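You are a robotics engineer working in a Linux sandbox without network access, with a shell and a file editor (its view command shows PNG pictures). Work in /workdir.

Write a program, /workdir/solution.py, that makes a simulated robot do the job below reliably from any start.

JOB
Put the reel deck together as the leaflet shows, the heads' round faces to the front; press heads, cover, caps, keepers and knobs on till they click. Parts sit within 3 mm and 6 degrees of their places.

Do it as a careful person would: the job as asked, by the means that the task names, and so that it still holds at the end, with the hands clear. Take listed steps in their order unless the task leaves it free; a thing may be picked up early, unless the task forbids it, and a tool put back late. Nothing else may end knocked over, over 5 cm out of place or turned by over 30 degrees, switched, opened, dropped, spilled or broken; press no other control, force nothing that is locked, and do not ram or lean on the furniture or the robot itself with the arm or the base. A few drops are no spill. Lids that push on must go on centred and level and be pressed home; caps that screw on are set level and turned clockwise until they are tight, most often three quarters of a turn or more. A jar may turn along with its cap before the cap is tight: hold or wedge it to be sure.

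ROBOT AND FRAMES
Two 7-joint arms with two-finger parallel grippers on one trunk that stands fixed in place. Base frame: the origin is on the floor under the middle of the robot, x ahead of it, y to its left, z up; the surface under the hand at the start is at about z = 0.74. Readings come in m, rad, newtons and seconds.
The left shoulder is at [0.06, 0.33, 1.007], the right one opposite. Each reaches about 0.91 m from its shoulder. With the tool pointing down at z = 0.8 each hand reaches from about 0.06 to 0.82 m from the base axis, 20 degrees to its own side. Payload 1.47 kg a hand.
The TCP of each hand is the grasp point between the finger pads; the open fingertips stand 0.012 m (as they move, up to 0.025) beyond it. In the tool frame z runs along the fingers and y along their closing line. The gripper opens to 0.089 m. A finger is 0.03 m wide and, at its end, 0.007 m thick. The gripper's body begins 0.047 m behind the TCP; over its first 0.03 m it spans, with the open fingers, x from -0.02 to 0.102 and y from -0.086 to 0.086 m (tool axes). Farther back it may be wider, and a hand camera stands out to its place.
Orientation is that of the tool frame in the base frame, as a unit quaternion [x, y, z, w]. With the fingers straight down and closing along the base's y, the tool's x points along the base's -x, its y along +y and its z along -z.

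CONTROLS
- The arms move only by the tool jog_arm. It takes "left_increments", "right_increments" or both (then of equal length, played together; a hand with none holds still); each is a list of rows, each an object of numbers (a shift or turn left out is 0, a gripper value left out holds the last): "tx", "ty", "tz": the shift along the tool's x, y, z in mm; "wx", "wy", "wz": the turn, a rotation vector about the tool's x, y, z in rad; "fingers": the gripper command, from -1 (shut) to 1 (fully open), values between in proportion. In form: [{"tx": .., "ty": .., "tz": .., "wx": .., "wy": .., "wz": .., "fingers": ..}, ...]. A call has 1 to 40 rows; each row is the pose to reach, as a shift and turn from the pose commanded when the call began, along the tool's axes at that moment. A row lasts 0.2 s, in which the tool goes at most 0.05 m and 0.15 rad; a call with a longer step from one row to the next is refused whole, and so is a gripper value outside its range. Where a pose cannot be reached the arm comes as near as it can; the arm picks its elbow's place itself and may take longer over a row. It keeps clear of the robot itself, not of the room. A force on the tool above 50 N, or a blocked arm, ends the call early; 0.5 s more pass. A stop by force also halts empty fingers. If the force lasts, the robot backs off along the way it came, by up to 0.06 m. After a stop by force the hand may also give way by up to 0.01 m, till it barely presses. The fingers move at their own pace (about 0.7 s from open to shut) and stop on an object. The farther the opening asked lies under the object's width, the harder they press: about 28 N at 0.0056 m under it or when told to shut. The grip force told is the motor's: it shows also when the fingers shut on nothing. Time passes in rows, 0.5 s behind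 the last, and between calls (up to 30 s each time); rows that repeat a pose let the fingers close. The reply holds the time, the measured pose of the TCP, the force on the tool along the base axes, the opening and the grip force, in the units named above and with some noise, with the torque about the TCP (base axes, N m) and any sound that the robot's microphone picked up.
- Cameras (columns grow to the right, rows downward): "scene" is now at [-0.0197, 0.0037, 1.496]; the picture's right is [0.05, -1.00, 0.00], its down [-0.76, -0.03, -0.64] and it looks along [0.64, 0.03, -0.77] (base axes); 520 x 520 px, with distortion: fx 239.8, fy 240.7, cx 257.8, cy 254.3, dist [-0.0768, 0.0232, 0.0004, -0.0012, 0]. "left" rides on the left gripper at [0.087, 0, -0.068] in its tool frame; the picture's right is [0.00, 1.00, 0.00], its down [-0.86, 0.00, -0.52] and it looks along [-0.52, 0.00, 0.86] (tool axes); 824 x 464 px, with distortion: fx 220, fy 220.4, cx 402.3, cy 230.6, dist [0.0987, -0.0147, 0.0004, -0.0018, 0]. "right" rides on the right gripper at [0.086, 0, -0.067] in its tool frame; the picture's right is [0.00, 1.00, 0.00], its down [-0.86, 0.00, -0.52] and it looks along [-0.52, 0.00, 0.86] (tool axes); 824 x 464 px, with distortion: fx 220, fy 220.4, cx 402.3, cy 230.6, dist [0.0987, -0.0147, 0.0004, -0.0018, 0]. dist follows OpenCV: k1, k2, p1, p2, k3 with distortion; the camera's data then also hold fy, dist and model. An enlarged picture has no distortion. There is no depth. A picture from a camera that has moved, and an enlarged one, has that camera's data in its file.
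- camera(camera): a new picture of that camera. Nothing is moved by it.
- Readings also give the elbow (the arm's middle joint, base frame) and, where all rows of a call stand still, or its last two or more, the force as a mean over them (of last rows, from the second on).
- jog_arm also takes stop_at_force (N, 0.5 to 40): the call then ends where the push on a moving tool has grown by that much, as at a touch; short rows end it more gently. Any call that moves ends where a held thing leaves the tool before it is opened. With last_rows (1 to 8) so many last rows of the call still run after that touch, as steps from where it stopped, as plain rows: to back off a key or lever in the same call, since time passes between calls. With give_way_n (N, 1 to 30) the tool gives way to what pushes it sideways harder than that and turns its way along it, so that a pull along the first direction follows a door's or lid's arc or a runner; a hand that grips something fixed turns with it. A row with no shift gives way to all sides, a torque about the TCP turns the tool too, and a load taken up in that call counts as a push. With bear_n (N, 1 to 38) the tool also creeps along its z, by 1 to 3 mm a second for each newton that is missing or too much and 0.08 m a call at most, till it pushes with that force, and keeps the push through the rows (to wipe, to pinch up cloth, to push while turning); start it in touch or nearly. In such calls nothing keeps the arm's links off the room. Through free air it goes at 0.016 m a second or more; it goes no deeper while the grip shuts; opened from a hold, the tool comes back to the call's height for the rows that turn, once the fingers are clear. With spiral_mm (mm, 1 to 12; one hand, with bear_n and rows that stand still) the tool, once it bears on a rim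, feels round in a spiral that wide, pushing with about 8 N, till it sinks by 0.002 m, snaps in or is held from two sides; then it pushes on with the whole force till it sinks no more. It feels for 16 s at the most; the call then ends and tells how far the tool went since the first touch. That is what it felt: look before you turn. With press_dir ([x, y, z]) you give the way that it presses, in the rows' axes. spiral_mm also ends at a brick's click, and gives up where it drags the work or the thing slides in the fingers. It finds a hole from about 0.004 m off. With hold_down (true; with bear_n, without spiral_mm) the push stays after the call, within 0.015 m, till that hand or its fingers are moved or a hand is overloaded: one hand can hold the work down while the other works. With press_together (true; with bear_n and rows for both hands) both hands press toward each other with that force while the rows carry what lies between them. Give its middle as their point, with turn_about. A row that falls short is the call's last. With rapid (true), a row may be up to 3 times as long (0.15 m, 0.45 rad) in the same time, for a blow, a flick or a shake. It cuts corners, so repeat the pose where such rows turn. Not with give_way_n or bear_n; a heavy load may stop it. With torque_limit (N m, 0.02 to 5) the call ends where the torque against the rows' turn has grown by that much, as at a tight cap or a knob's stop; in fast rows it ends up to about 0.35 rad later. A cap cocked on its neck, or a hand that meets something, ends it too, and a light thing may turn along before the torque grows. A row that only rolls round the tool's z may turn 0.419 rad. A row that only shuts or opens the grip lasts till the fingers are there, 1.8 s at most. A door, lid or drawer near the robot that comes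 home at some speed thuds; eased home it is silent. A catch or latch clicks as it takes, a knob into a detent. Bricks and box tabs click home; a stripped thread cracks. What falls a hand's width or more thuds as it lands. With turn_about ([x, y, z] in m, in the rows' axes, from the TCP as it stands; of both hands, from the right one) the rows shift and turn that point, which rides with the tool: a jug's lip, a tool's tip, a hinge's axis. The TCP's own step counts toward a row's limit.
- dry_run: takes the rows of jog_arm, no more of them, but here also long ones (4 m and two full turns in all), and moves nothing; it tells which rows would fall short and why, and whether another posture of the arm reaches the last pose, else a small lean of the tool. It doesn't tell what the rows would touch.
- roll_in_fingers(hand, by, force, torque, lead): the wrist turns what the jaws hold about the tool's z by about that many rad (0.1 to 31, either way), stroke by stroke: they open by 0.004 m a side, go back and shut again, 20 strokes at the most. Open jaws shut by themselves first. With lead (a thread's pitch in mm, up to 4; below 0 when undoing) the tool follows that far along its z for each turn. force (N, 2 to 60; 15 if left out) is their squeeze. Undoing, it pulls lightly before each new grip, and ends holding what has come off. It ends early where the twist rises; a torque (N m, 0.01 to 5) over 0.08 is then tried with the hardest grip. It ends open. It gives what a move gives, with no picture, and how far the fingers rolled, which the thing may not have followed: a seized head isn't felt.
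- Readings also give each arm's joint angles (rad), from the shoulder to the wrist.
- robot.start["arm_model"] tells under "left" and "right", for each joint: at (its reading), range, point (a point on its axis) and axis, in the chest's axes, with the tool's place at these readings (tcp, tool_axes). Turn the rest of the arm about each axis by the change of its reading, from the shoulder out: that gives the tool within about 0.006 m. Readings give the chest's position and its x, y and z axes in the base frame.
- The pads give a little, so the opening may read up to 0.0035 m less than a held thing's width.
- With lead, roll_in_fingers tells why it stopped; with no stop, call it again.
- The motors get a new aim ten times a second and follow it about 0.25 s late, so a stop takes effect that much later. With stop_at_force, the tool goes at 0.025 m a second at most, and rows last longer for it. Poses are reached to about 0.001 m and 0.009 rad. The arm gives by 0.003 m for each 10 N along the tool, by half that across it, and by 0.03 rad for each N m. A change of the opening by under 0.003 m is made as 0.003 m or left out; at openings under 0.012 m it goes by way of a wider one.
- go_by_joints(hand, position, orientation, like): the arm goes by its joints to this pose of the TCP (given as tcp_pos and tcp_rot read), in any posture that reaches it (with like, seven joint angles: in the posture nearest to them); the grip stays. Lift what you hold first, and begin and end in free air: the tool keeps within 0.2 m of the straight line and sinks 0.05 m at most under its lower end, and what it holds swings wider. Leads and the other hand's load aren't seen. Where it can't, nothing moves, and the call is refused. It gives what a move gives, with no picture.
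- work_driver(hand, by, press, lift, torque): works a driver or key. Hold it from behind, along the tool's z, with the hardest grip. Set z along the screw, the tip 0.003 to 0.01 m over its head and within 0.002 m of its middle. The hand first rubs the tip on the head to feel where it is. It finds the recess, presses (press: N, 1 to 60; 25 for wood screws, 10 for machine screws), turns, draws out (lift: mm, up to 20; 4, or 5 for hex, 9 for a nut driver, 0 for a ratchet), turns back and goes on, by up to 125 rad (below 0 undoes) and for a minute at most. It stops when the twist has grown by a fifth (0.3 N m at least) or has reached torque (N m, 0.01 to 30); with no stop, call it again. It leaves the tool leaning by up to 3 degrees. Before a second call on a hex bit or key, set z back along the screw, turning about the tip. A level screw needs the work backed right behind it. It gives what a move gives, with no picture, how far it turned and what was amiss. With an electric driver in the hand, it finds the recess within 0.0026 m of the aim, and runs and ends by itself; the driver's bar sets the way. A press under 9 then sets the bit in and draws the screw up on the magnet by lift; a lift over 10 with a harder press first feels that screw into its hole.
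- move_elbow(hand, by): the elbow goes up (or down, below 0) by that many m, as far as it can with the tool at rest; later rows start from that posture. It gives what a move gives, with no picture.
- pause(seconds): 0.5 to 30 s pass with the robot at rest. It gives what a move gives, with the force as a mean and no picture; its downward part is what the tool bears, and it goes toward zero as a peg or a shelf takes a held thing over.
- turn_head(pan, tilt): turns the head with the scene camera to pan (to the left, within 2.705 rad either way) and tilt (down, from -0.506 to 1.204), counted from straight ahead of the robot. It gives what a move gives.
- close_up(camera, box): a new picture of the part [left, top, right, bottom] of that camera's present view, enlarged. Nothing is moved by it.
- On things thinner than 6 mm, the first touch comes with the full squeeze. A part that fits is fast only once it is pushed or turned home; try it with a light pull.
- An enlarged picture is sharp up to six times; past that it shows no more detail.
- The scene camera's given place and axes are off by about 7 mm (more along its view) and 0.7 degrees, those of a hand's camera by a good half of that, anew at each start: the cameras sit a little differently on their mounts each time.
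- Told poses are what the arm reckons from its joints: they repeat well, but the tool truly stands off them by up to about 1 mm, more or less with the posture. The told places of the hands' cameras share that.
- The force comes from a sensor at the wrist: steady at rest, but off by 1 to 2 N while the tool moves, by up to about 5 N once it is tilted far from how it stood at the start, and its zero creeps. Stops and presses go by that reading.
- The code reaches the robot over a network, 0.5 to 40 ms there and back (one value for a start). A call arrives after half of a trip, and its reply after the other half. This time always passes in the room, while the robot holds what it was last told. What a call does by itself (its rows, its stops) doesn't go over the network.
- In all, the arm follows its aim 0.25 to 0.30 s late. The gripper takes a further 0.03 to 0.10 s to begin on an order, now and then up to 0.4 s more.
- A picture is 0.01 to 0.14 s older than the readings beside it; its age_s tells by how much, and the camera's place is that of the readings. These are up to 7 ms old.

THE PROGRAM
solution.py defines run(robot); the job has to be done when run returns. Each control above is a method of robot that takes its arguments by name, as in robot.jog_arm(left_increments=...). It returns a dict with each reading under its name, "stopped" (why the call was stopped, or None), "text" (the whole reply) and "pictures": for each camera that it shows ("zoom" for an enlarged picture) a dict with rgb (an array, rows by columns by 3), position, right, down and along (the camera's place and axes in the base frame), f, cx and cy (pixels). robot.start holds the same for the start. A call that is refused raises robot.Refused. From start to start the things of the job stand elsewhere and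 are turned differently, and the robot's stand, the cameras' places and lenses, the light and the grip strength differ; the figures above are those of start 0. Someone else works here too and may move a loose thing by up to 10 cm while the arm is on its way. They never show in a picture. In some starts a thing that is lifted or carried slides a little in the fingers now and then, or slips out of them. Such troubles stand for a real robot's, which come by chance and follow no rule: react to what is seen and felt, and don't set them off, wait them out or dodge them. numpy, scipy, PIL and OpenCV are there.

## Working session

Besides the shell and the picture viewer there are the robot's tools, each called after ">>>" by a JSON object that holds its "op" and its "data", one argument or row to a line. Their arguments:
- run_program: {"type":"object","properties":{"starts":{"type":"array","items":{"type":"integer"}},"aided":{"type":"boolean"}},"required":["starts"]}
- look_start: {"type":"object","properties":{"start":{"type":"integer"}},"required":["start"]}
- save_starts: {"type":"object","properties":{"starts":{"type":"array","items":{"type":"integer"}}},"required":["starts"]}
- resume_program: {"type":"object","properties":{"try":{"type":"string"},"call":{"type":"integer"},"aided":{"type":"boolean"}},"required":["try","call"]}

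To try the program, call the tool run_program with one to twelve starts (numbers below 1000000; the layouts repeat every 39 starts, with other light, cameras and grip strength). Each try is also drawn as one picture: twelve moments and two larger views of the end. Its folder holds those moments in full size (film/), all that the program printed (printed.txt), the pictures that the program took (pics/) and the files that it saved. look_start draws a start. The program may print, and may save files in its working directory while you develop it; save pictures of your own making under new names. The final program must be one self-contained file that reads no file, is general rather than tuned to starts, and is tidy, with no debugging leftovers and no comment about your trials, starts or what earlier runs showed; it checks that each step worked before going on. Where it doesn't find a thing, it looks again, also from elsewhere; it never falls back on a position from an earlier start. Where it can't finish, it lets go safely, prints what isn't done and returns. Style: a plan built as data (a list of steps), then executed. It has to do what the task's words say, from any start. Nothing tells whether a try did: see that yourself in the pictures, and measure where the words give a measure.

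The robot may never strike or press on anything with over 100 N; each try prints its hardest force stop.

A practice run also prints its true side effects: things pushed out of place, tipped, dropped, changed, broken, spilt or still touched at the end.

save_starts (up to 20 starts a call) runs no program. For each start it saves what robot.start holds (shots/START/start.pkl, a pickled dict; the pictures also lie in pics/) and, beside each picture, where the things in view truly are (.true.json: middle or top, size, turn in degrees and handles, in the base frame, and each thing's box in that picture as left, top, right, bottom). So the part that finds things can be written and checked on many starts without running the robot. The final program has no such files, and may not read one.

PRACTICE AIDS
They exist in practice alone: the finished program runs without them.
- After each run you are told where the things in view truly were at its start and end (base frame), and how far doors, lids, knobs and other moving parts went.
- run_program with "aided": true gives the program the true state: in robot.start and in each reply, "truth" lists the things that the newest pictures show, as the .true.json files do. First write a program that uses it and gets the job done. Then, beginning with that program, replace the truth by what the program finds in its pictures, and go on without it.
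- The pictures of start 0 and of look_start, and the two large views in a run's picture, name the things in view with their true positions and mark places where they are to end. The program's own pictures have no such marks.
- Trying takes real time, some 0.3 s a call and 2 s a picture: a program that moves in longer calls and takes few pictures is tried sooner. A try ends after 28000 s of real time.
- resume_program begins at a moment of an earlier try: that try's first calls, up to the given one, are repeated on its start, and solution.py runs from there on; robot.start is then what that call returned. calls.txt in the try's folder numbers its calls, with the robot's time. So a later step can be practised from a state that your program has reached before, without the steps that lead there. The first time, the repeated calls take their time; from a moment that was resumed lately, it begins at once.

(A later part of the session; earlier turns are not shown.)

```bash
cd /workdir && cat dig.py seg.py pp.py rr.py t34.py t24.py dev/dbg.py dev/drop.py build.sh ed.py; cat src/10_shapes.py
```

```text
import sys,re
def dig(f):
    out=[];line=''
    for l in open(f):
        l=l.rstrip('\n')
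        if l.startswith('====='): out.append(line); line=' '.join(l.split()[1:3])[:9]+':'
        elif l.startswith('plan'):
            m=re.match(r'plan (\w)\w+ \(.* (y\S+ t\S+)\) -> \(.* (y\S+ t\S+)\).* (\w+)$',l); line+=' P%s[%s>%s]%s'%(m[1],m[2].split()[1],m[3].split()[1],'' if m[4]=='True' else 'stop')
        elif l.startswith('SETBACK') and 'practice' not in l: line+=' !!'+re.sub(r'stopped.*?: ','',l[8:])[:48]+'!!'
        elif l.startswith('load'): line+=' L'+l.split()[1][1:4]+(' SLID' if 'SLID' in l else '')
        elif l.startswith('seat'): line+='/'+l.split()[-1][1:]
        elif l.startswith('proud'): line+=' pr%s'%l.split()[1]
        elif l.startswith('pressed'): line+=' ps%s'%l.split()[1]
        elif l.startswith('   #'):
            if 'heard' in l: line+=' <'+l.split('heard:')[1].split('|')[0].strip()[:12]+'>'
            if 'out of reach' in l: line+=' OOR'
        elif l.startswith('foot'): line+=' f%.1f'%eval(l[5:])[2]
        elif l.startswith('spiralled'): line+=' SP%s'%str([round(v,1) for v in eval(l[10:])]).replace(' ','')
        elif 'REFUSED' in l: line+=' ref'
        elif l.startswith('survey'): line+=' S'
        elif l.startswith('shove'): line+=' SHOVE'
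        elif l.startswith('DROP'): line+=' DROP'+l.split()[1]
        elif l.startswith('comb'): line+=' C'+''.join(l.split()[1:2])
        elif l.startswith('on pin'): line+=' pin'+l.split()[2]
        elif l.startswith('carry') and float(l.split()[-1])>6: line+=' nocarry'
    out.append(line); return out
for d in sys.argv[1:]:
    print('##',d); print('\n'.join(dig(d+'/log.txt')))
import sys,re
# seg.py run step [maxlines]
L=open(f'runs/{sys.argv[1]}/log.txt').read().split('=====')[int(sys.argv[2])].split('\n'); n=int(sys.argv[3]) if len(sys.argv)>3 else 60; k=int(sys.argv[4]) if len(sys.argv)>4 else 0
out=[]
for l in L:
    if l.startswith('      ') or 'pic scene' in l: continue
    l=re.sub(r' q \[.*?\]','',l); l=l.replace(', ',',').replace('   #','#').replace('the commanded pose is now the measured one','')
    out.append(l[:230])
print('\n'.join(out[k:k+n]))
# pp.py run step keys [scale] : pictures preceding log lines with these keys
import sys,re,glob,cv2,numpy as np
run,step,keys=sys.argv[1],[int(x) for x in sys.argv[2].split(',')],tuple(sys.argv[3].split(',')); sc=float(sys.argv[4]) if len(sys.argv)>4 else .45
pick=[int(x) for x in sys.argv[5].split(',')] if len(sys.argv)>5 else None
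L=open(f'runs/{run}/log.txt').read().split('\n'); fs=sorted(glob.glob(f'runs/{run}/pics/*_zoom.png'),key=lambda f:int(f.split('/')[-1].split('_')[0]))
k=-1;st=0;ims=[];n=-1
for l in L:
    if re.match(r'   #\d+ pic',l): k+=1
    if l.startswith('====='): st+=1
    if st in step and l.startswith(keys):
        n+=1
        if pick and n not in pick: continue
        im=cv2.resize(np.clip(cv2.imread(fs[k])[::-1,::-1]*1.25,0,255).astype(np.uint8),None,fx=sc,fy=sc,interpolation=cv2.INTER_AREA); cv2.putText(im,'%d '%n+l[:30],(3,14),0,.45,(0,255,0),1); ims.append(im); print(n,fs[k].split('/')[-1],end='; ')
cols=max(1,int(1500//ims[0].shape[1])); ims=ims[:cols*4]
h=max(i.shape[0] for i in ims); w=max(i.shape[1] for i in ims); M=np.zeros((h*((len(ims)+cols-1)//cols),w*min(cols,len(ims)),3),np.uint8)
for k,i in enumerate(ims): M[k//cols*h:k//cols*h+i.shape[0],k%cols*w:k%cols*w+i.shape[1]]=i
cv2.imwrite('v/a.png',M)
# helpers: pictures of a run with calibration from its log
exec(open('off.py').read())
import re,time
def log(*a): pass
def runpics(run):
    L=open(f'runs/{run}/log.txt').read().split('\n'); fs=sorted(glob.glob(f'runs/{run}/pics/*_zoom.png'),key=lambda f:int(f.split('/')[-1].split('_')[0]))
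    out=[]; k=-1; st=0; fix={}; hand={}; wid={}
    for i,l in enumerate(L):
        if l.startswith('====='): st+=1
        m=re.match(r'cal (\w+) (\[.*?\])',l) or re.match(r'(scene) (\[.*?\])',l)
        if m and m[1] not in fix: fix[m[1]]=moved(np.eye(4),np.array(eval(m[2])))
        m=re.match(r'   #\d+ [\d.]+ \w+ (\w) .* w([\d.]+) q',l)
        if m: wid[m[1]]=float(m[2])
        m=re.match(r'   #\d+ pic (\w+)',l)
        if m:
            k+=1; out.append(dict(file=fs[k],cam=m[1],step=st,next=L[i+1],after=L[i+1:i+40],width=wid.get(m[1][0])))
    return out,fix,L
MOUNT={}
def getpic(d,fix,white=None,start=None):
    p=json.load(open(d['file'][:-3]+'json')); p['rgb']=cv2.imread(d['file'])[:,:,::-1]; q=pic(p); q.pose=q.told@fix[d['cam']]
    if d['cam']!='scene':
        if (start,d['cam']) not in MOUNT: MOUNT[start,d['cam']]=[a for a in Rig(FakeRobot(start)).arms if a.side==d['cam']][0].mount
        q.hand=q.told@inv(MOUNT[start,d['cam']]); q.own=[(fingers(d['width']),q.hand)]; q.hidden_by=list(q.own)
    if white is not None: q.white=np.float32(white)
    return q
def deck0(L):
    x=np.array(eval(re.match(r'survey (\[.*?\])',[l for l in L if l.startswith('survey')][0])[1])); return shift(*x[:3])@turn(*x[3:])
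def turn_pose(v): return shift(*v[:3])@turn(*v[3:])
def hand_pics(run):
    st=int(run.split('start')[1]); P,fix,L=runpics(run)
    dl=[np.array(eval(l[5:])) for l in L if l.startswith('deck [')]
    D={s:turn_pose(x) for s,x in zip(('left','right'),dl)}
    cal=[getpic(d,fix,start=st%39) for d in P if d['step']==0 and d['cam']!='scene']
    W={'left':plate_colour(cal[:5],D['left']),'right':plate_colour(cal[5:10],D['right'])}
    return P,D,lambda d:getpic(d,fix,W[d['cam']],st%39)
exec(open('rr.py').read())
run='021_start41'; P,D,get=hand_pics(run); L=open(f'runs/{run}/log.txt').read().split('\n')
B=Bench(D['right']); B.done=PLAN[:2]; B.ground.z[:]=TRAY
G=[i for i,d in enumerate(P) if d['step']==3 and d['next'].startswith(('guesses','hover'))]; ims=[]
pics=[get(P[i]) for i in G[2:8]]
f=Thing(PLAY,set_on(PLAY,turn(),np.array([615,-303,749.]))); B.loose=[f]
for k in (0,2,4):
    t0=time.time(); g=B.recognise(pics[k],f,f,70); print(['%.2f/%d'%(x.score,x.tilt) for x in g],time.time()-t0)
    for o in (1,3):
        r=B.refine([pics[k],pics[o]],f,g); print('  ',round(r.score,2),round(r.tilt),r.middle,r.pose[2,:3])
    ims+=[draw(pics[k],[(PLAY.shape,g[0].pose)],1.5,crop=(f.middle,300,300)),draw(pics[3],[(PLAY.shape,r.pose)],.7,crop=(f.middle,300,300))]
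sheet(ims,6)
exec(open('t23.py').read().split("if __name__")[0])
for run in sys.argv[2:]:
    for d,step,q,T in loads(run):
        if step.part.name!=sys.argv[1].replace('_',' '): continue
        out=[]
        def log(*a): out.extend(a)
        in_fingers(q,step.part,T)
        foot=[l for l in d['after'] if l.startswith(('foot','spiralled'))][:2]
        print(run,*out[1:],*foot)


import pickle, time
LOG = open('log.txt', 'w')
def fmt(x):
    if isinstance(x, np.ndarray): return str(np.round(x, 2).tolist())
    if isinstance(x, (float, np.floating)): return '%.2f' % x
    return str(x)
def log(*a): print(*map(fmt, a), file=LOG, flush=True)
def pz(T): return np.r_[T[:3, 3], turn_of(T)]
def desc(T): return '(%d,%d,%d y%d t%d)' % (*T[:3, 3], heading(T[:, 0]), np.degrees(np.arcsin(T[2, 0])))
_call = Rig.call
STD = ('t:', 'left_', 'right_', 'chest', 'head pan', 'right joints allow', 'left joints allow')
def call(self, control, **kw):
    self.n = getattr(self, 'n', 0) + 1
    try: r = _call(self, control, **kw)
    except Exception as e:
        log('   REFUSED', control, e); raise
    if 't' in r and control != 'close_up':
        h = kw.get('hand') or ('left' if 'left_increments' in kw else 'right')
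        extra = [l[:130] for l in r['text'].split('\n') if not l.startswith(STD)]
        log('   #%d' % self.n, '%.1f' % r['t'], control[:3], h[0], ' '.join('%s=%s' % (k[:6], v) for k, v in kw.items() if k in ('stop_at_force', 'bear_n', 'spiral_mm', 'give_way_n')),
            np.array(r[h + '_tcp_pos']) * 1000, 'F', r[h + '_force'], 'w%.1f' % (r[h + '_width'] * 1000), 'q', np.round(r[h + '_joint angles'], 1), ' | '.join(extra))
    elif control == 'close_up': log('   #%d' % self.n, 'pic', kw['camera'])
    return r
Rig.call = call

def truth(rig, part, pose):
    mid = apply(pose, UP * part.height / 2)
    c = [t for t in rig.state.get('truth') or [] if t['name'].split(' ')[:2] == part.name.split(' ')[:2]]
    if not c: return ''
    t = min(c, key=lambda t: np.linalg.norm(np.array(t['centre']) * 1000 - mid))
    return 'TRUE%s t%s' % ((np.array(t['centre']) * 1000 - mid).round(1).tolist(), t.get('tilt'))

def dump(bench, thing):
    dump.n = getattr(dump, 'n', 0) + 1
    pickle.dump((bench.deck, cv2.imencode('.png', np.uint8(bench.ground.z - 700))[1], cv2.imencode('.png', np.uint8(bench.rails.z - 700))[1], bench.middle, bench.leaflet, len(bench.done),
                 [(t.part.name, t.pose, t.score) for t in bench.loose], bench.loose.index(thing)), open('none%d.pkl' % dump.n, 'wb'))

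import resource
_co = Fitter.carry_out
def carry_out(self, step):
    log('rss', resource.getrusage(resource.RUSAGE_SELF).ru_maxrss // 1024)
    return _co(self, step)
Fitter.carry_out = carry_out

# test harness: lets the load go in mid-carry now and then, to practise the recovery
import random
_carry = Mover.carry
_jog = Arm.jog
DROPPED = {}
def carry(self, arm, goal):
    name = self.load.part.name + str(len(self.bench.done))
    first = apart(arm.aim, goal)[0] > 80 and DROPPED.get(name, 0) < 1
    if first:
        DROPPED[name] = 1
        arm.bench = self.bench
        arm.drop = random.random() < (0.85 if self.load.part is COVER else 0.5)
    try: return _carry(self, arm, goal)
    finally: arm.drop = False
def jog(self, *path, **kw):
    if getattr(self, 'drop', False):
        self.drop = False
        k = min(len(path) - 1, random.choice([1, 2, 2, 3, 3, 4, 4, 5, 6, 7, 8, 10]))
        over = [i for i, T in enumerate(path) if self.bench.on_deck(T[:3, 3])]
        if over and random.random() < 0.55: k = min(len(path) - 1, max(1, over[0] + random.choice([-1, -1, -1, 0, 1, 2, 3])))
        w = self.width
        _jog(self, *path[:k], **kw)
        log('DROP', k, self.pose[:3, 3])
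        with suppress(Setback):
            _jog(self, path[k], width=w + 8, **kw)
        _jog(self, width=0)
        raise Setback('dropped for practice')
    return _jog(self, *path, **kw)
Mover.carry, Arm.jog = carry, jog
#!/bin/bash
cd /workdir
if [ "$1" = final ]; then cat src/[0-9]*.py | grep -v '#D$' > solution.py; else cat src/[0-9]*.py dev/dbg.py ${1:+dev/$1.py} > solution.py; fi
python -c "import ast;ast.parse(open('solution.py').read())" && wc -l solution.py
def sub(f,a,b):
    f=F[f]; s=open(f).read(); assert s.count(a)==1,(f,a,s.count(a)); open(f,'w').write(s.replace(a,b))
def cut(f,a,b,new):
    f=F[f]; s=open(f).read(); assert s.count(a)==1,(f,a,s.count(a)); i=s.index(a); j=s.index(b,i); open(f,'w').write(s[:i]+new+s[j:])
import glob
F={int(p.split('/')[-1][:2]):p for p in glob.glob('/workdir/src/[0-9]*.py')}


# ---------------------------------------------------------------- shapes

class Shape:
    """Sample points on the edges and faces of a thing, and the convex pieces that it is made of."""
    SIDES = 18

    def __init__(self, *solids):
        edges, faces, pieces = ([item for solid in solids for item in solid[k]] for k in range(3))
        self.point, self.tangent, self.left, self.right, self.smooth = map(np.array, zip(*edges))
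        self.spot, self.normal, self.paint = map(np.array, zip(*faces))
        self.planes = np.array([p + p[:1] * (self.SIDES + 2 - len(p)) for p in pieces])
        self.skin = np.r_[self.point, self.spot]
        self.solids = [np.array([edge[0] for edge in solid[0]]) for solid in solids]
        self.middle = (self.point.min(0) + self.point.max(0)) / 2
        self.radius = np.linalg.norm(self.point - self.middle, axis=1).max()

    def hides(self, points, eye, margin=-0.15):
        """Which points the shape hides from an eye."""
        hidden = np.linalg.norm(np.cross(unit(points - eye), self.middle - eye), axis=1) < self.radius + 2
        n, d = self.planes[..., :3], self.planes[..., 3] + margin
        gap = (d[..., None] - n @ points[hidden].T).astype(np.float32)
        rate = gap - (d - n @ eye)[..., None].astype(np.float32)
        t = gap / np.where(np.abs(rate) < 1e-6, 1e-6, rate)
        enter = np.where(rate <= -1e-6, t, 0).max(1)
        leave = np.where(rate > -1e-6, t, 1).min(1)
        hidden[hidden] = (np.maximum(enter, 0) < np.minimum(leave, 1)).any(0)
        return hidden

    def encloses(self, points, depth):
        return (self.planes[..., :3] @ points.T < self.planes[..., 3:] - depth).all(1).any(0)

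    def seen_edges(self, eye):
        ray = unit(eye - self.point)
        a, b = (ray * self.left).sum(1), (ray * self.right).sum(1)
        index = np.flatnonzero(np.where(self.smooth, (a > 0) != (b > 0), np.maximum(a, b) > 0.03))
        return index[~self.hides(self.point[index], eye)]

    def seen_faces(self, eye):
        index = np.flatnonzero((unit(eye - self.spot) * self.normal).sum(1) > 0.25)
        return index[~self.hides(self.spot[index], eye)]


def spread(length, step):
    n = max(1, int(np.ceil(length / step)))
    return (np.arange(n) + 0.5) / n


def turned(profile, paints, at=(0, 0)):
    """A round solid. The profile (radius, z) runs from the bottom's middle round the outside to the top's."""
    edges, faces, pieces = [], [], []
    origin, profile = np.array([*at, 0.]), np.array(profile, float)
    paints = (paints.split() * len(profile))[:len(profile) - 1]

    def around(n, phase=0.):
        return [np.array([np.cos(a), np.sin(a), 0]) for a in (np.arange(n) + phase) * 2 * np.pi / n]

    normals = unit(np.diff(profile, axis=0)[:, ::-1] * [1, -1])
    for i, (a, b, (out, up)) in enumerate(zip(profile, profile[1:], normals)):
        length = np.linalg.norm(b - a)
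        if i and a[0] > 0:
            smooth = normals[i - 1] @ normals[i] > 0.85 and paints[i - 1] == paints[i]
            edges += [(origin + a[0] * e + a[1] * UP, np.cross(UP, e), normals[i - 1, 0] * e + normals[i - 1, 1] * UP,
                       out * e + up * UP, smooth) for e in around(int(np.clip(3 * a[0], 12, 72)))]
        if length > 1.6:
            for t in spread(length, max(3.5, a[0] / 5, b[0] / 5)):
                r, z = a + t * (b - a)
                faces += [(origin + r * e + z * UP, out * e + up * UP, paints[i])
                          for e in around(int(np.clip(1.6 * r, 6, 30)), t)]
        if b[1] > a[1]:
            pieces.append([[*(out * e + up * UP), (out * e + up * UP) @ origin + 0.985 * out * a[0] + up * a[1]]
                           for e in around(Shape.SIDES)] + [[0, 0, 1, b[1] + 0.1], [0, 0, -1, 0.1 - a[1]]])
        if b[1] > a[1] + 1.6:
            for t in spread(length, 2.5):
                r, z = a + t * (b - a)
                edges += [(origin + r * e + z * UP, out * UP - up * e, out * f + up * UP, out * g + up * UP, True)
                          for e, f, g in zip(around(36), around(36, -0.5), around(36, 0.5))]
    return edges, faces, pieces


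def prism(corners, low, high, paint, step=2.5):
    """A solid on a convex outline that runs anticlockwise; without height, a mark on a top."""
    edges, faces = [], []
    corners = np.c_[corners, np.zeros(len(corners))]
    sides = np.roll(corners, -1, 0) - corners
    outs = unit(np.cross(sides, UP))
    for i, (a, side, out) in enumerate(zip(corners, sides, outs)):
        length = np.linalg.norm(side)
        for t in spread(length, step):
            edges.append((a + t * side + high * UP, side / length, UP, out if high > low else UP, False))
            if high > low:
                edges.append((a + t * side + low * UP, side / length, -UP, out, False))
        if high > low:
            edges += [(a + (low + t * (high - low)) * UP, UP, outs[i - 1], out, outs[i - 1] @ out > 0.6)
                      for t in spread(high - low, step)]
            faces += [(a + s * side + (low + t * (high - low)) * UP, out, paint)
                      for s in spread(length, 1.5 * step) for t in spread(high - low, 1.5 * step)]
    first, size, reach = corners.min(0), np.ptp(corners, axis=0), (outs * corners).sum(1)
    grid = [first + size * [s, t, 0] for s in spread(size[0], 1.5 * step) for t in spread(size[1], 1.5 * step)]
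    for z, out in [(high, UP), (low, -UP)][:2 if high > low else 1]:
        faces += [(p + z * UP, out, paint) for p in grid if (outs @ p < reach - 0.5).all()]
    planes = np.c_[outs, reach].tolist() + [[0, 0, 1, high + 0.1], [0, 0, -1, 0.1 - low]]
    return edges, faces, [planes] if high > low else []


def oblong(length, width, at=(0, 0)):
    return np.array([(-1, -1), (1, -1), (1, 1), (-1, 1)]) * [length / 2, width / 2] + at
```

```bash
cd /workdir && grep -n "=====\|SETBACK\|DROP" runs/022_start59/log.txt | head -30; sed -n 1,75p runs/022_start59/log.txt | cut -c1-230
```

```text
70:===== erase head (-57, 36, 0.7) cpu 102
159:SETBACK the erase head does not go home
223:SETBACK the erase head is not where it was seen
385:SETBACK no erase head is to be seen
544:SETBACK no erase head is to be seen
689:SETBACK no erase head is to be seen
805:SETBACK no erase head is to be seen
917:SETBACK no erase head is to be seen
1018:SETBACK no erase head is to be seen
1123:SETBACK no erase head is to be seen
1218:SETBACK no erase head is to be seen
1313:SETBACK no erase head is to be seen
1416:SETBACK no erase head is to be seen
   #1 2.8 go_ l  [299.5, 550.3, 1049.5] F [0.1, -0.1, 0.0] w88.8 q [-0.8, -0.5, 0.0, 2.3, 0.0, 1.4, -0.7] 
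   #2 6.0 go_ r  [299.8, -549.8, 1050.2] F [0.1, -0.1, 0.0] w88.8 q [-0.8, -0.5, 0.0, 2.3, 0.0, 1.4, -0.7] 
   #3 pic scene
   #4 pic scene
   #5 pic scene
   #6 pic scene
   #7 pic scene
   #8 pic scene
   #9 pic scene
   #10 pic scene
   #11 pic scene
   #12 pic scene
   #13 pic scene
   #14 14.9 go_ l  [633.7, -14.1, 961.1] F [-0.5, -0.3, 0.0] w88.8 q [0.5, 0.8, 0.0, 0.9, 0.0, 1.4, 2.4] 
   #15 15.7 jog l  [633.7, -13.7, 961.4] F [-0.2, -0.1, 0.2] w88.8 q [0.5, 0.8, 0.0, 0.9, 0.0, 1.4, 2.4] 
   #16 pic left
   #17 17.5 go_ l  [561.5, -89.9, 925.5] F [0.1, -0.4, -0.2] w88.8 q [1.0, 0.8, -0.1, 1.2, -0.7, 1.4, 1.9] 
   #18 18.3 jog l  [560.7, -90.5, 925.0] F [0.5, -0.5, -0.1] w88.8 q [1.0, 0.8, -0.1, 1.2, -0.7, 1.4, 1.9] 
   #19 pic left
   #20 21.0 go_ l  [583.1, -2.7, 952.7] F [0.0, -0.4, 0.0] w88.8 q [0.6, 0.3, 0.0, 1.8, -0.2, 0.7, 0.5] 
   #21 21.7 jog l  [583.2, -2.9, 952.6] F [0.0, -0.3, 0.1] w88.8 q [0.6, 0.3, 0.0, 1.8, -0.2, 0.7, 0.5] 
   #22 pic left
   #23 24.6 go_ l  [635.2, 7.6, 959.4] F [0.0, 0.0, -0.1] w88.8 q [0.5, 0.6, 0.0, 1.2, 0.2, 1.2, -1.2] 
   #24 25.4 jog l  [635.2, 7.6, 959.4] F [-0.4, 0.0, 0.1] w88.8 q [0.5, 0.6, 0.0, 1.2, 0.2, 1.2, -1.2] 
   #25 pic left
   #26 27.7 go_ l  [631.2, -19.1, 960.8] F [-0.1, 0.0, 0.1] w88.8 q [0.6, 0.8, -0.0, 0.9, 0.0, 1.4, -2.3] 
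   #27 28.5 jog l  [631.3, -18.9, 960.9] F [0.0, -0.1, 0.2] w88.8 q [0.6, 0.8, -0.0, 0.9, 0.0, 1.4, -2.3] 
   #28 pic left
cal left [-0.62, 2.24, 0.76, 0.07, -0.03, 0.27, 4.21, 11.86, -0.0, -0.0, 0.0, 0.04] [0.53, 0.45, 0.54, 0.48, 0.5] 0.31
deck [653.94, -4.9, 795.0, -0.0, 0.0, 2.42]
   #29 44.6 go_ l  [299.6, 550.2, 1050.3] F [0.0, -0.2, 0.1] w88.8 q [-0.8, -0.5, 0.0, 2.3, 0.0, 1.4, -0.7] 
   #30 48.9 go_ r  [637.8, -9.6, 960.1] F [0.0, -0.3, 0.0] w88.8 q [0.5, 0.7, 0.0, 1.0, -0.0, 1.4, 2.3] 
   #31 49.6 jog r  [637.8, -10.0, 960.3] F [0.1, -0.3, 0.1] w88.8 q [0.5, 0.7, 0.0, 1.0, -0.0, 1.4, 2.3] 
   #32 pic right
   #33 51.4 go_ r  [567.0, 67.1, 924.5] F [0.3, -0.2, -0.1] w88.8 q [0.9, 0.7, -0.0, 1.3, -0.7, 1.3, 1.9] 
   #34 52.2 jog r  [566.6, 67.4, 924.5] F [0.2, -0.3, 0.1] w88.8 q [0.9, 0.7, -0.0, 1.3, -0.7, 1.3, 1.9] 
   #35 pic right
   #36 54.9 go_ r  [588.5, -19.2, 951.9] F [0.2, -0.3, 0.1] w88.8 q [0.6, 0.3, 0.0, 1.9, -0.2, 0.7, 0.4] 
   #37 55.6 jog r  [588.4, -18.9, 951.9] F [0.1, -0.2, 0.1] w88.8 q [0.6, 0.3, 0.0, 1.9, -0.2, 0.7, 0.4] 
   #38 pic right
   #39 58.5 go_ r  [638.2, -30.5, 958.2] F [0.1, -0.5, 0.2] w88.8 q [0.4, 0.6, 0.1, 1.3, 0.1, 1.2, -1.2] 
   #40 59.2 jog r  [638.2, -30.0, 958.3] F [0.2, -0.2, 0.0] w88.8 q [0.4, 0.6, 0.0, 1.3, 0.1, 1.2, -1.2] 
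   #41 pic right
   #42 61.6 go_ r  [634.8, -5.0, 959.9] F [0.1, -0.2, 0.0] w88.8 q [0.5, 0.7, -0.0, 1.0, 0.0, 1.4, -2.4] 
   #43 62.3 jog r  [634.9, -5.0, 960.0] F [0.3, -0.3, 0.0] w88.8 q [0.5, 0.7, -0.0, 1.0, 0.0, 1.4, -2.4] 
   #44 pic right
cal right [2.81, -0.45, 3.34, -0.22, 0.09, -0.03, 1.08, 0.78, 0.0, -0.0, 0.0, 0.13] [0.46, 0.42, 0.52, 0.45, 0.42] 0.16
deck [655.02, -4.12, 795.0, -0.0, 0.0, 2.56]
cal scene [-3.16, -0.22, -1.47, 0.23, -0.57, -0.08, 0.0, -0.0, -0.0, 0.0, 0.0, 0.0] [0.33] 0.10
scene [-5.5, -3.52, -0.19, 0.1, -0.45, -0.11] 0.51
survey [655.02, -4.12, 795.0, -0.0, 0.0, 2.56] 
      reel platter 0.89 t0 [750. 224. 755.] 
      reel platter 0.88 t0 [ 735. -230.  755.] 
      empty reel 0.79 t0 [ 700. -365.  761.] 
      full reel 0.74 t0 [692. 366. 760.] 
      head cover 0.72 t5 [ 486. -268.  760.] 
      roller cap 0.90 t1 [527. 278. 755.] 
      guide roller 0.86 t0 [597. 312. 756.] 
      guide roller 0.85 t1 [602. 377. 756.] 
      pinch roller 0.83 t0 [492. 197. 756.] 
      reel keeper 0.82 t4 [645. 261. 758.] 
      reel keeper 0.76 t28 [ 640. -457.  754.] 
      roller cap 0.76 t2 [571. 446. 755.] 
      black knob 0.75 t0 [559. 391. 758.] 
      black knob 0.72 t1 [503. 342. 758.] 
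      erase head 0.71 t88 [ 598. -370.  759.] 
      roller cap 0.67 t179 [671. 481. 746.] 
      play head 0.67 t1 [ 582. -286.  763.] 
      record head 0.60 t2 [ 582. -225.  763.]
===== erase head (-57, 36, 0.7) cpu 102
rss 403
   #45 93.7 jog r  [634.9, -5.0, 960.0] F [0.1, -0.3, -0.1] w25.6 q [0.5, 0.7, -0.0, 1.0, 0.0, 1.4, -2.4] 
   #46 95.4 go_ r  [633.1, -409.9, 859.3] F [-0.1, -0.2, -0.4] w25.6 q [-0.2, 0.7, 0.0, 1.3, 0.2, 1.4, -2.6] 
   #47 96.1 jog r  [633.1, -410.2, 859.1] F [0.0, 0.0, 0.0] w25.6 q [-0.2, 0.7, 0.0, 1.3, 0.2, 1.4, -2.6] 
   #48 pic right
```

```bash
cd /workdir && python seg.py 022_start59 1 110 | grep -v "^#.*go_\|pic " | cut -c1-200; python pp.py 022_start59 1 load,"on pin" 0.8
```

```text
 erase head (-57,36,0.7) cpu 102
rss 403
#45 93.7 jog r  [634.9,-5.0,960.0] F [0.1,-0.3,-0.1] w25.6 
#47 96.1 jog r  [633.1,-410.2,859.1] F [0.0,0.0,0.0] w25.6 
guesses 0.83/88 0.83/88 0.83/89 0.80/90 0.80/89 0.80/88
#50 101.4 jog r  [594.8,-369.4,861.8] F [0.1,-0.4,0.1] w25.6 
study 0.79 89.41 [595.88,-369.92,757.31] [-2.34,0.35,-1.53] [0.79,0.65,0.65] TRUE[-0.9,-0.1,0.7] t90
plan right (612,-358,784 y58 t-28) -> (456,-14,773 y30 t59) hold [26.84,-0.0,33.49] lift 0.00 False
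#52 118.2 jog r  [619.4,-364.0,819.1] F [-0.2,-0.1,-0.3] w25.6 
#53 118.9 jog r  [619.3,-364.1,819.1] F [0.0,-0.2,-0.1] w25.6 
hover 0.79 90.78 [-0.11,-0.14,-0.05] [-1.0,0.93,0.09]
#55 120.1 jog r  [617.1,-362.1,803.9] F [-0.1,-0.3,-0.1] w25.6 
#56 122.5 jog r stop_a=5 [613.4,-358.5,783.9] F [0.1,-0.1,0.1] w25.6 
at grasp [0.16,0.14,0.2]
#57 123.9 jog r  [613.5,-358.5,784.2] F [0.2,-0.1,0.4] w20.0 
#58 124.8 jog r  [617.0,-362.2,805.0] F [0.1,-0.1,-0.4] w20.0 
carry 26 [818.0,819.0,824.0,834.0,838.0,839.0,839.0,839.0,840.0,841.0,842.0,842.0,846.0,851.0,851.0,851.0,848.0,839.0,825.0,825.0,824.0,823.0,822.0,820.0,818.0,817.0] 0.79
#59 128.2 jog r  [533.6,-181.7,851.6] F [0.0,-0.6,-0.2] w20.0 
#60 131.6 jog r  [456.2,-14.9,792.7] F [0.4,-0.3,-0.1] w20.0 
#61 135.6 jog r stop_a=4 [456.8,-15.2,774.1] F [0.4,-0.4,0.4] w20.0 stopped in row 18 (right hand): the force on the tool changed by as much as was asked; the commanded pose now lies on the row's li
set down [0.53,-0.1,0.34]
#62 136.8 jog r  [456.8,-15.2,774.1] F [0.3,-0.3,-0.1] w39.2 
#63 138.1 jog r  [455.9,-15.8,813.1] F [0.3,-0.2,0.0] w39.2 
#64 139.6 jog r  [455.9,-15.9,843.8] F [0.2,-0.4,-0.1] w26.4 
#66 142.8 jog r  [428.7,-11.6,854.2] F [0.2,-0.4,0.0] w26.4 
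guesses 0.93/1 0.93/1 0.84/0 0.81/0 0.79/1 0.77/0
study 0.93 1.85 [480.83,-0.19,752.3] [0.29,1.39,-2.06] [0.93,0.0,0.05] TRUE[-0.8,-0.8,1.7] t0
plan right (480,0,775 y-59 t0) -> (596,29,831 y92 t0) hold [-0.0,0.0,35.49] lift 0.00 True
#68 146.0 jog r  [428.6,-11.7,854.2] F [0.0,-0.3,0.0] w26.4 
#70 148.7 jog r  [480.5,-0.5,811.3] F [0.0,-0.1,0.0] w26.4 
#71 149.4 jog r  [480.5,-0.5,811.4] F [0.0,-0.3,-0.1] w26.4 
hover 0.48 0.55 [0.04,-0.5,0.43] [-0.0,0.0,-0.06]
#73 150.6 jog r  [481.4,-0.7,796.4] F [0.0,-0.3,-0.1] w26.4 
#74 152.8 jog r stop_a=5 [480.7,-0.9,775.7] F [0.0,-0.4,0.1] w26.4 
at grasp [-0.17,-0.21,-0.22]
#75 153.7 jog r  [480.7,-0.9,775.7] F [0.1,-0.3,0.0] w17.9 
#76 154.7 jog r  [480.7,-1.2,796.2] F [-0.3,-0.4,-0.3] w17.9 
carry 25 [816.0,816.0,816.0,816.0,816.0,816.0,837.0,839.0,841.0,849.0,849.0,849.0,849.0,849.0,849.0,849.0,850.0,850.0,858.0,858.0,858.0,869.0,869.0,869.0,869.0] 0.01
#77 158.1 jog r  [538.8,14.0,849.3] F [-0.1,-0.3,-0.4] w17.9 
#78 161.2 jog r  [597.0,29.1,858.6] F [0.1,-0.1,-0.2] w17.9 
#79 162.0 jog r  [596.6,29.1,858.1] F [0.0,-0.2,-0.3] w17.9 
load 0.45[0.1,0.4,-0.0]0 0.50[-0.0,0.0,-2.3]0 0.47[-0.0,-0.0,-0.5]-5 0.42[0.2,-0.1,1.5]-11 SLID
held [0.03,-0.0,35.27,-127.38,-127.11,0.39] TRUE[0.7,-8.1,-9.2] t0
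edges 257
seat [-0.06,-0.09,0.0] [-0.06,-0.07,0.03,-0.02,-0.14,-0.04] 0.65
#81 163.2 jog r  [596.5,29.0,858.2] F [-0.1,-0.3,-0.3] w17.9 
#82 164.9 jog r stop_a=4 [596.8,29.6,850.6] F [0.1,-0.1,0.3] w17.9 stopped in row 6 (right hand): the force on the tool changed by as much as was asked; the commanded pose now lies on the row's lin
foot [0.26,0.5,17.34]
#83 182.0 jog r bear_n=18 spiral=2.5 [596.2,32.4,850.5] F [-2.0,-0.9,7.4] w17.9 the right tool went since the first touch: [-0.0009,0.0028,0.0]
spiralled [-0.34,3.3,17.24]
#84 183.3 jog r stop_a=4 [597.4,33.2,850.5] F [0.0,0.0,2.5] w17.9 stopped in row 4 (right hand): the force on the tool changed by as much as was asked; the commanded pose now lies on the row's lin
#85 184.1 jog r  [596.8,33.0,850.5] F [0.9,0.2,2.3] w17.9 
#86 185.7 jog r stop_a=4 [595.4,33.1,850.6] F [-1.1,-0.4,3.2] w17.9 stopped in row 5 (right hand): the force on the tool changed by as much as was asked; the commanded pose now lies on the row's lin
#87 186.5 jog r  [596.0,33.1,850.5] F [-2.0,-0.4,7.0] w17.9 
caught
#88 188.0 jog r bear_n=20 give_w=4 [596.4,33.9,850.2] F [-4.1,-2.5,19.7] w17.9 
pressed 16.94 0
#89 189.6 jog r  [597.1,33.7,850.3] F [0.0,-0.3,-0.1] w36.0 
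#90 191.0 jog r  [594.5,31.8,875.2] F [-0.1,-0.4,-0.4] w36.0 
#91 192.3 jog r  [594.5,31.9,883.9] F [-0.1,-0.3,-0.2] w0.0 
#92 193.2 jog r  [596.8,28.7,861.4] F [0.0,-0.1,-0.1] w0.0 
#93 195.2 jog r stop_a=4 [596.9,28.7,856.0] F [-0.1,-0.5,0.3] w0.0 stopped in row 7 (right hand): the force on the tool changed by as much as was asked; the commanded pose now lies on the row's lin
#94 196.8 jog r bear_n=35 [598.2,35.2,856.5] F [-10.3,-4.1,32.4] w0.0 
#95 197.7 jog r  [597.5,29.5,865.5] F [0.0,-0.4,-0.3] w0.0 
proud 8.53 0
#96 198.5 jog r  [597.4,29.7,873.7] F [0.1,-0.4,-0.5] w0.0 
#97 199.4 jog r  [596.7,28.9,862.0] F [-0.1,-0.2,-0.2] w0.0 
#98 200.4 jog r  [596.7,30.1,860.8] F [0.1,-0.2,-0.2] w0.0 
#99 202.4 jog r stop_a=4 [597.2,30.0,855.8] F [-0.2,-0.4,0.3] w0.0 stopped in row 7 (right hand): the force on the tool changed by as much as was asked; the commanded pose now lies on the row's lin
#100 203.9 jog r bear_n=35 [597.6,35.6,856.5] F [-9.9,-3.9,32.9] w0.0 
#101 205.5 jog r  [597.1,31.4,867.4] F [0.0,-0.3,-0.3] w0.0 
proud 8.53 0
#102 206.2 jog r  [596.7,31.2,875.3] F [0.0,-0.3,-0.1] w0.0 
#103 208.0 jog r  [597.2,28.5,860.3] F [0.3,-0.3,0.1] w0.0 
#104 208.9 jog r  [596.6,29.4,860.6] F [0.1,-0.2,-0.3] w0.0 
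#105 211.0 jog r stop_a=4 [596.6,29.3,855.8] F [-0.2,-0.3,0.6] w0.0 stopped in row 8 (right hand): the force on the tool changed by as much as was asked; the commanded pose now lies on the row's lin
#106 212.6 jog r bear_n=35 [598.9,32.1,856.2] F [-9.1,-6.7,33.6] w0.0 
#107 214.1 jog r  [596.7,29.9,867.5] F [0.0,-0.4,-0.2] w0.0 
proud 8.23 0
SETBACK the erase head does not go home
#108 216.1 jog r  [596.2,29.7,880.6] F [0.0,-0.3,-0.1] w0.0 
#122 227.5 jog r  [643.3,-11.0,963.4] F [0.1,-0.3,-0.2] w0.0 
#125 230.1 jog r  [571.4,71.3,927.8] F [0.2,-0.3,-0.1] w0.0 
#128 233.6 jog r  [590.9,-14.2,954.9] F [0.1,-0.2,-0.3] w0.0 
#131 237.1 jog r  [637.6,-26.4,961.6] F [0.2,-0.3,-0.3] w0.0 
#134 240.2 jog r  [634.0,-5.7,962.9] F [0.1,-0.3,-0.2] w0.0 
cal right [-0.0,0.0,-0.0,-0.0,-0.0,-0.0,-1.3,-0.45,-0.0,-0.0,0.0,-0.01] [0.46,0.42,0.49,0.44,0.4] 0.19
deck [655.06,-4.02,795.0,-0.0,0.0,2.56]
survey [655.06,-4.02,795.0,-0.0,0.0,2.56] 
0 096_zoom.png; 1 161_zoom.png; 
```

View /workdir/v/a.png

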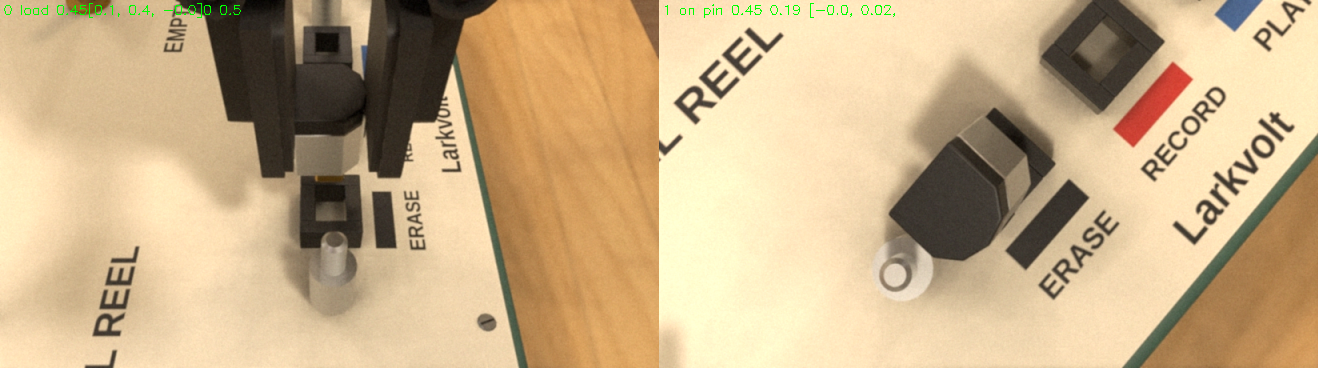

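```bash
cd /workdir && cat off.py | head -60; cat t23.py; python pp.py 022_start59 1 hover,guesses 0.6 0,1,2,3
```

```text
import glob,pickle,json,sys
exec(''.join(open(f).read() for f in sorted(glob.glob('/workdir/src/[0-9]*.py'))))
np.set_printoptions(precision=2,suppress=True,linewidth=170)
def told(p):
    T=np.eye(4); T[:3,:3]=Rotation.from_matrix(np.c_[p['right'],p['down'],p['along']]).as_matrix(); T[:3,3]=np.array(p['position'])*1000; return T
def corr(x): return shift(*x[:3])@turn(*x[3:6])
def pic(p,x=np.zeros(6)):
    q=Picture(np.ascontiguousarray(p['rgb']),p['f'],(p['cx'],p['cy']),told(p)@corr(x)); q.told=told(p); q.raw=p; return q
def loadj(d):
    out=[]
    for f in sorted(glob.glob(d+'/pics/*_zoom.json')):
        p=json.load(open(f)); p['rgb']=cv2.imread(f[:-4]+'png')[:,:,::-1]; out.append(p)
    return out
def draw(p,items,s=1,gain=1.3,col=(0,255,0),crop=None):
    im=cv2.resize(np.clip(p.rgb*gain,0,255).astype(np.uint8),None,fx=s,fy=s,interpolation=cv2.INTER_CUBIC if s>=1 else cv2.INTER_AREA)
    for sh,T in items:
        i,uv,n=p.outline(sh,T)
        for u in (uv+.5)*s-.5: cv2.circle(im,tuple(np.round(u*8).astype(int)),7,col,-1,cv2.LINE_AA,3)
    if crop is not None:
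        c,w,h=crop; u=(p.project(c)*s); im=cv2.getRectSubPix(im,(w,h),(float(round(u[0]))+.5*(w%2==0),float(round(u[1]))+.5*(h%2==0)))
    return im[::-1,::-1]
def sheet(ims,cols,name='v/a.png'):
    h=max(i.shape[0] for i in ims); w=max(i.shape[1] for i in ims); M=np.zeros((h*((len(ims)+cols-1)//cols),w*cols,3),np.uint8)
    for k,i in enumerate(ims): M[k//cols*h:k//cols*h+i.shape[0],k%cols*w:k%cols*w+i.shape[1]]=i
    cv2.imwrite(name,M[:,:,::-1])
def dimfit(build,d,free,groups,reaches,gsig,vsig=(.3,.3,.3,.12,.12,.12),dsig=3.):
    """groups: list of [pose, pictures]; refines dims, group poses and per-view camera offsets"""
    d=dict(d); views=[(gi,p) for gi,(T,ps) in enumerate(groups) for p in ps]
    base=[p.pose.copy() for _,p in views]; T0=[g[0] for g in groups]
    nd,ng,nv=len(free),len(groups),len(views); d0=np.array([d[k] for k in free],float)+1e-3
    x=np.zeros(nd+6*ng+6*nv); sig=np.r_[[dsig]*nd,np.tile(gsig,ng),np.tile(vsig,nv)]
    for reach in reaches:
        for k,v in zip(free,d0+x[:nd]): d[k]=v
        S=build(d); dP=[]
        for k in free:
            for e in (1e-4,-1e-4):
                S2=build(dict(d,**{k:d[k]+e}))
                if len(S2.point)==len(S.point): break
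            dP.append((S2.point-S.point)/e)
        Js,Ms,Ws=[],[],[]
        for vi,(gi,p) in enumerate(views):
            a,b=nd+6*gi,nd+6*ng+6*vi
            T=moved(T0[gi],x[a:a+6]); p.pose=moved(base[vi],x[b:b+6]); groups[gi][0]=T
            i,uv,n=p.outline(S,T)
            if len(i)<5: continue
            sc=p.f/np.linalg.norm(apply(T,S.point[i]).mean(0)-p.pose[:3,3])
            off,cl=p.nearest_edges(uv,n,max(1.5,reach*sc)); goal=uv+off[:,None]*n
            f=lambda P,T,C:((p.pixels(apply(inv(C)@T,P))-goal)*n).sum(1)/sc
            m=f(S.point[i],T,p.pose); J=np.zeros((len(i),len(x)),np.float32)
            for k in range(nd): J[:,k]=(f(S.point[i]+.01*dP[k][i],T,p.pose)-m)/.01
            for k,e in enumerate(np.eye(6)*.01):
                J[:,a+k]=(f(S.point[i],moved(T,e),p.pose)-m)/.01; J[:,b+k]=(f(S.point[i],T,moved(p.pose,e))-m)/.01
            Js.append(J);Ms.append(m);Ws.append(cl)
        J,m,cl=np.concatenate(Js).astype(float),np.concatenate(Ms),np.concatenate(Ws); st=np.zeros(len(x))
        for wd in (.7*reach,.4*reach,.3*reach):
            w=cl/(1+((m+J@st)/wd)**2)**2/(3*wd)**2
            st=-np.linalg.solve(J.T@(w[:,None]*J)+np.diag(sig**-2.),J.T@(w*m)+x/sig**2)
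        x=x+st
    print('support',np.mean(cl*np.exp(-((m+J@st)/reach)**2)).round(3),{k:round(float(d[k]),2) for k in free})
    return d,x[nd+6*ng:].reshape(-1,6)
exec(open('rr.py').read())
def turn_pose(v): return shift(*v[:3])@turn(*v[3:])
def loads(run):
    st=int(run.split('start')[1]); P,fix,L=runpics(run)
    dl=[np.array(eval(l[5:])) for l in L if l.startswith('deck [')]
    D={s:turn_pose(x) for s,x in zip(('left','right'),dl)}
    cal=[getpic(d,fix,start=st) for d in P if d['step']==0 and d['cam']!='scene']
    W={'left':plate_colour(cal[:5],D['left']),'right':plate_colour(cal[5:10],D['right'])}
    for d in P:
        if d['next'].startswith('load'):
            q=getpic(d,fix,W[d['cam']],st); h=d['after'][1]
            yield d,PLAN[d['step']-1],q,q.hand@turn_pose(np.array(eval(re.search(r'\[.*?\]',h)[0])))
if __name__=='__main__':
  ims=[]
  for run in sys.argv[1:]:
    for d,step,q,T in loads(run):
        if step.part is not COVER: continue
        mid=apply(T,UP*11); ac=q.hand[:3,1]; al=unit(np.cross(ac,UP)); al*=np.sign(al@q.hand[:3,0]); res=[]
        for a,dn,tp in product(range(-12,13,3),(-3,0,3,6,9),(-6,-3,0,3,6)):
            G=shift(*mid+a*al-dn*UP)@turn(*tp*ac)@shift(*-mid)@T
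            F,sup=fit_pose([q],COVER.shape,G,(2,1.5,1,.6,.4),(3,3,3,3,3,3)); dm=apply(F,UP*11)-mid
            res.append((agreement(q,COVER,F),sup,dm@al,-dm[2],turn_of(F@inv(T))@ac,F))
        res.sort(key=lambda r:-r[0]); out=[]
        for r in res:
            if all(abs(r[2]-o[2])+abs(r[3]-o[3])+abs(r[4]-o[4])>2.5 for o in out): out.append(r)
        foot=[l for l in d['after'] if l.startswith(('foot','spiralled'))][:2]
        print(run,*['%.2f/%.2f(a%.1f d%.1f t%.1f)'%r[:5] for r in out[:3]],*foot); ims.append(draw(q,[(COVER.shape,res[0][5])],.75,1.6))
  sheet(ims[:8],2)
0 057_zoom.png; 1 065_zoom.png; 2 081_zoom.png; 3 087_zoom.png; 
```

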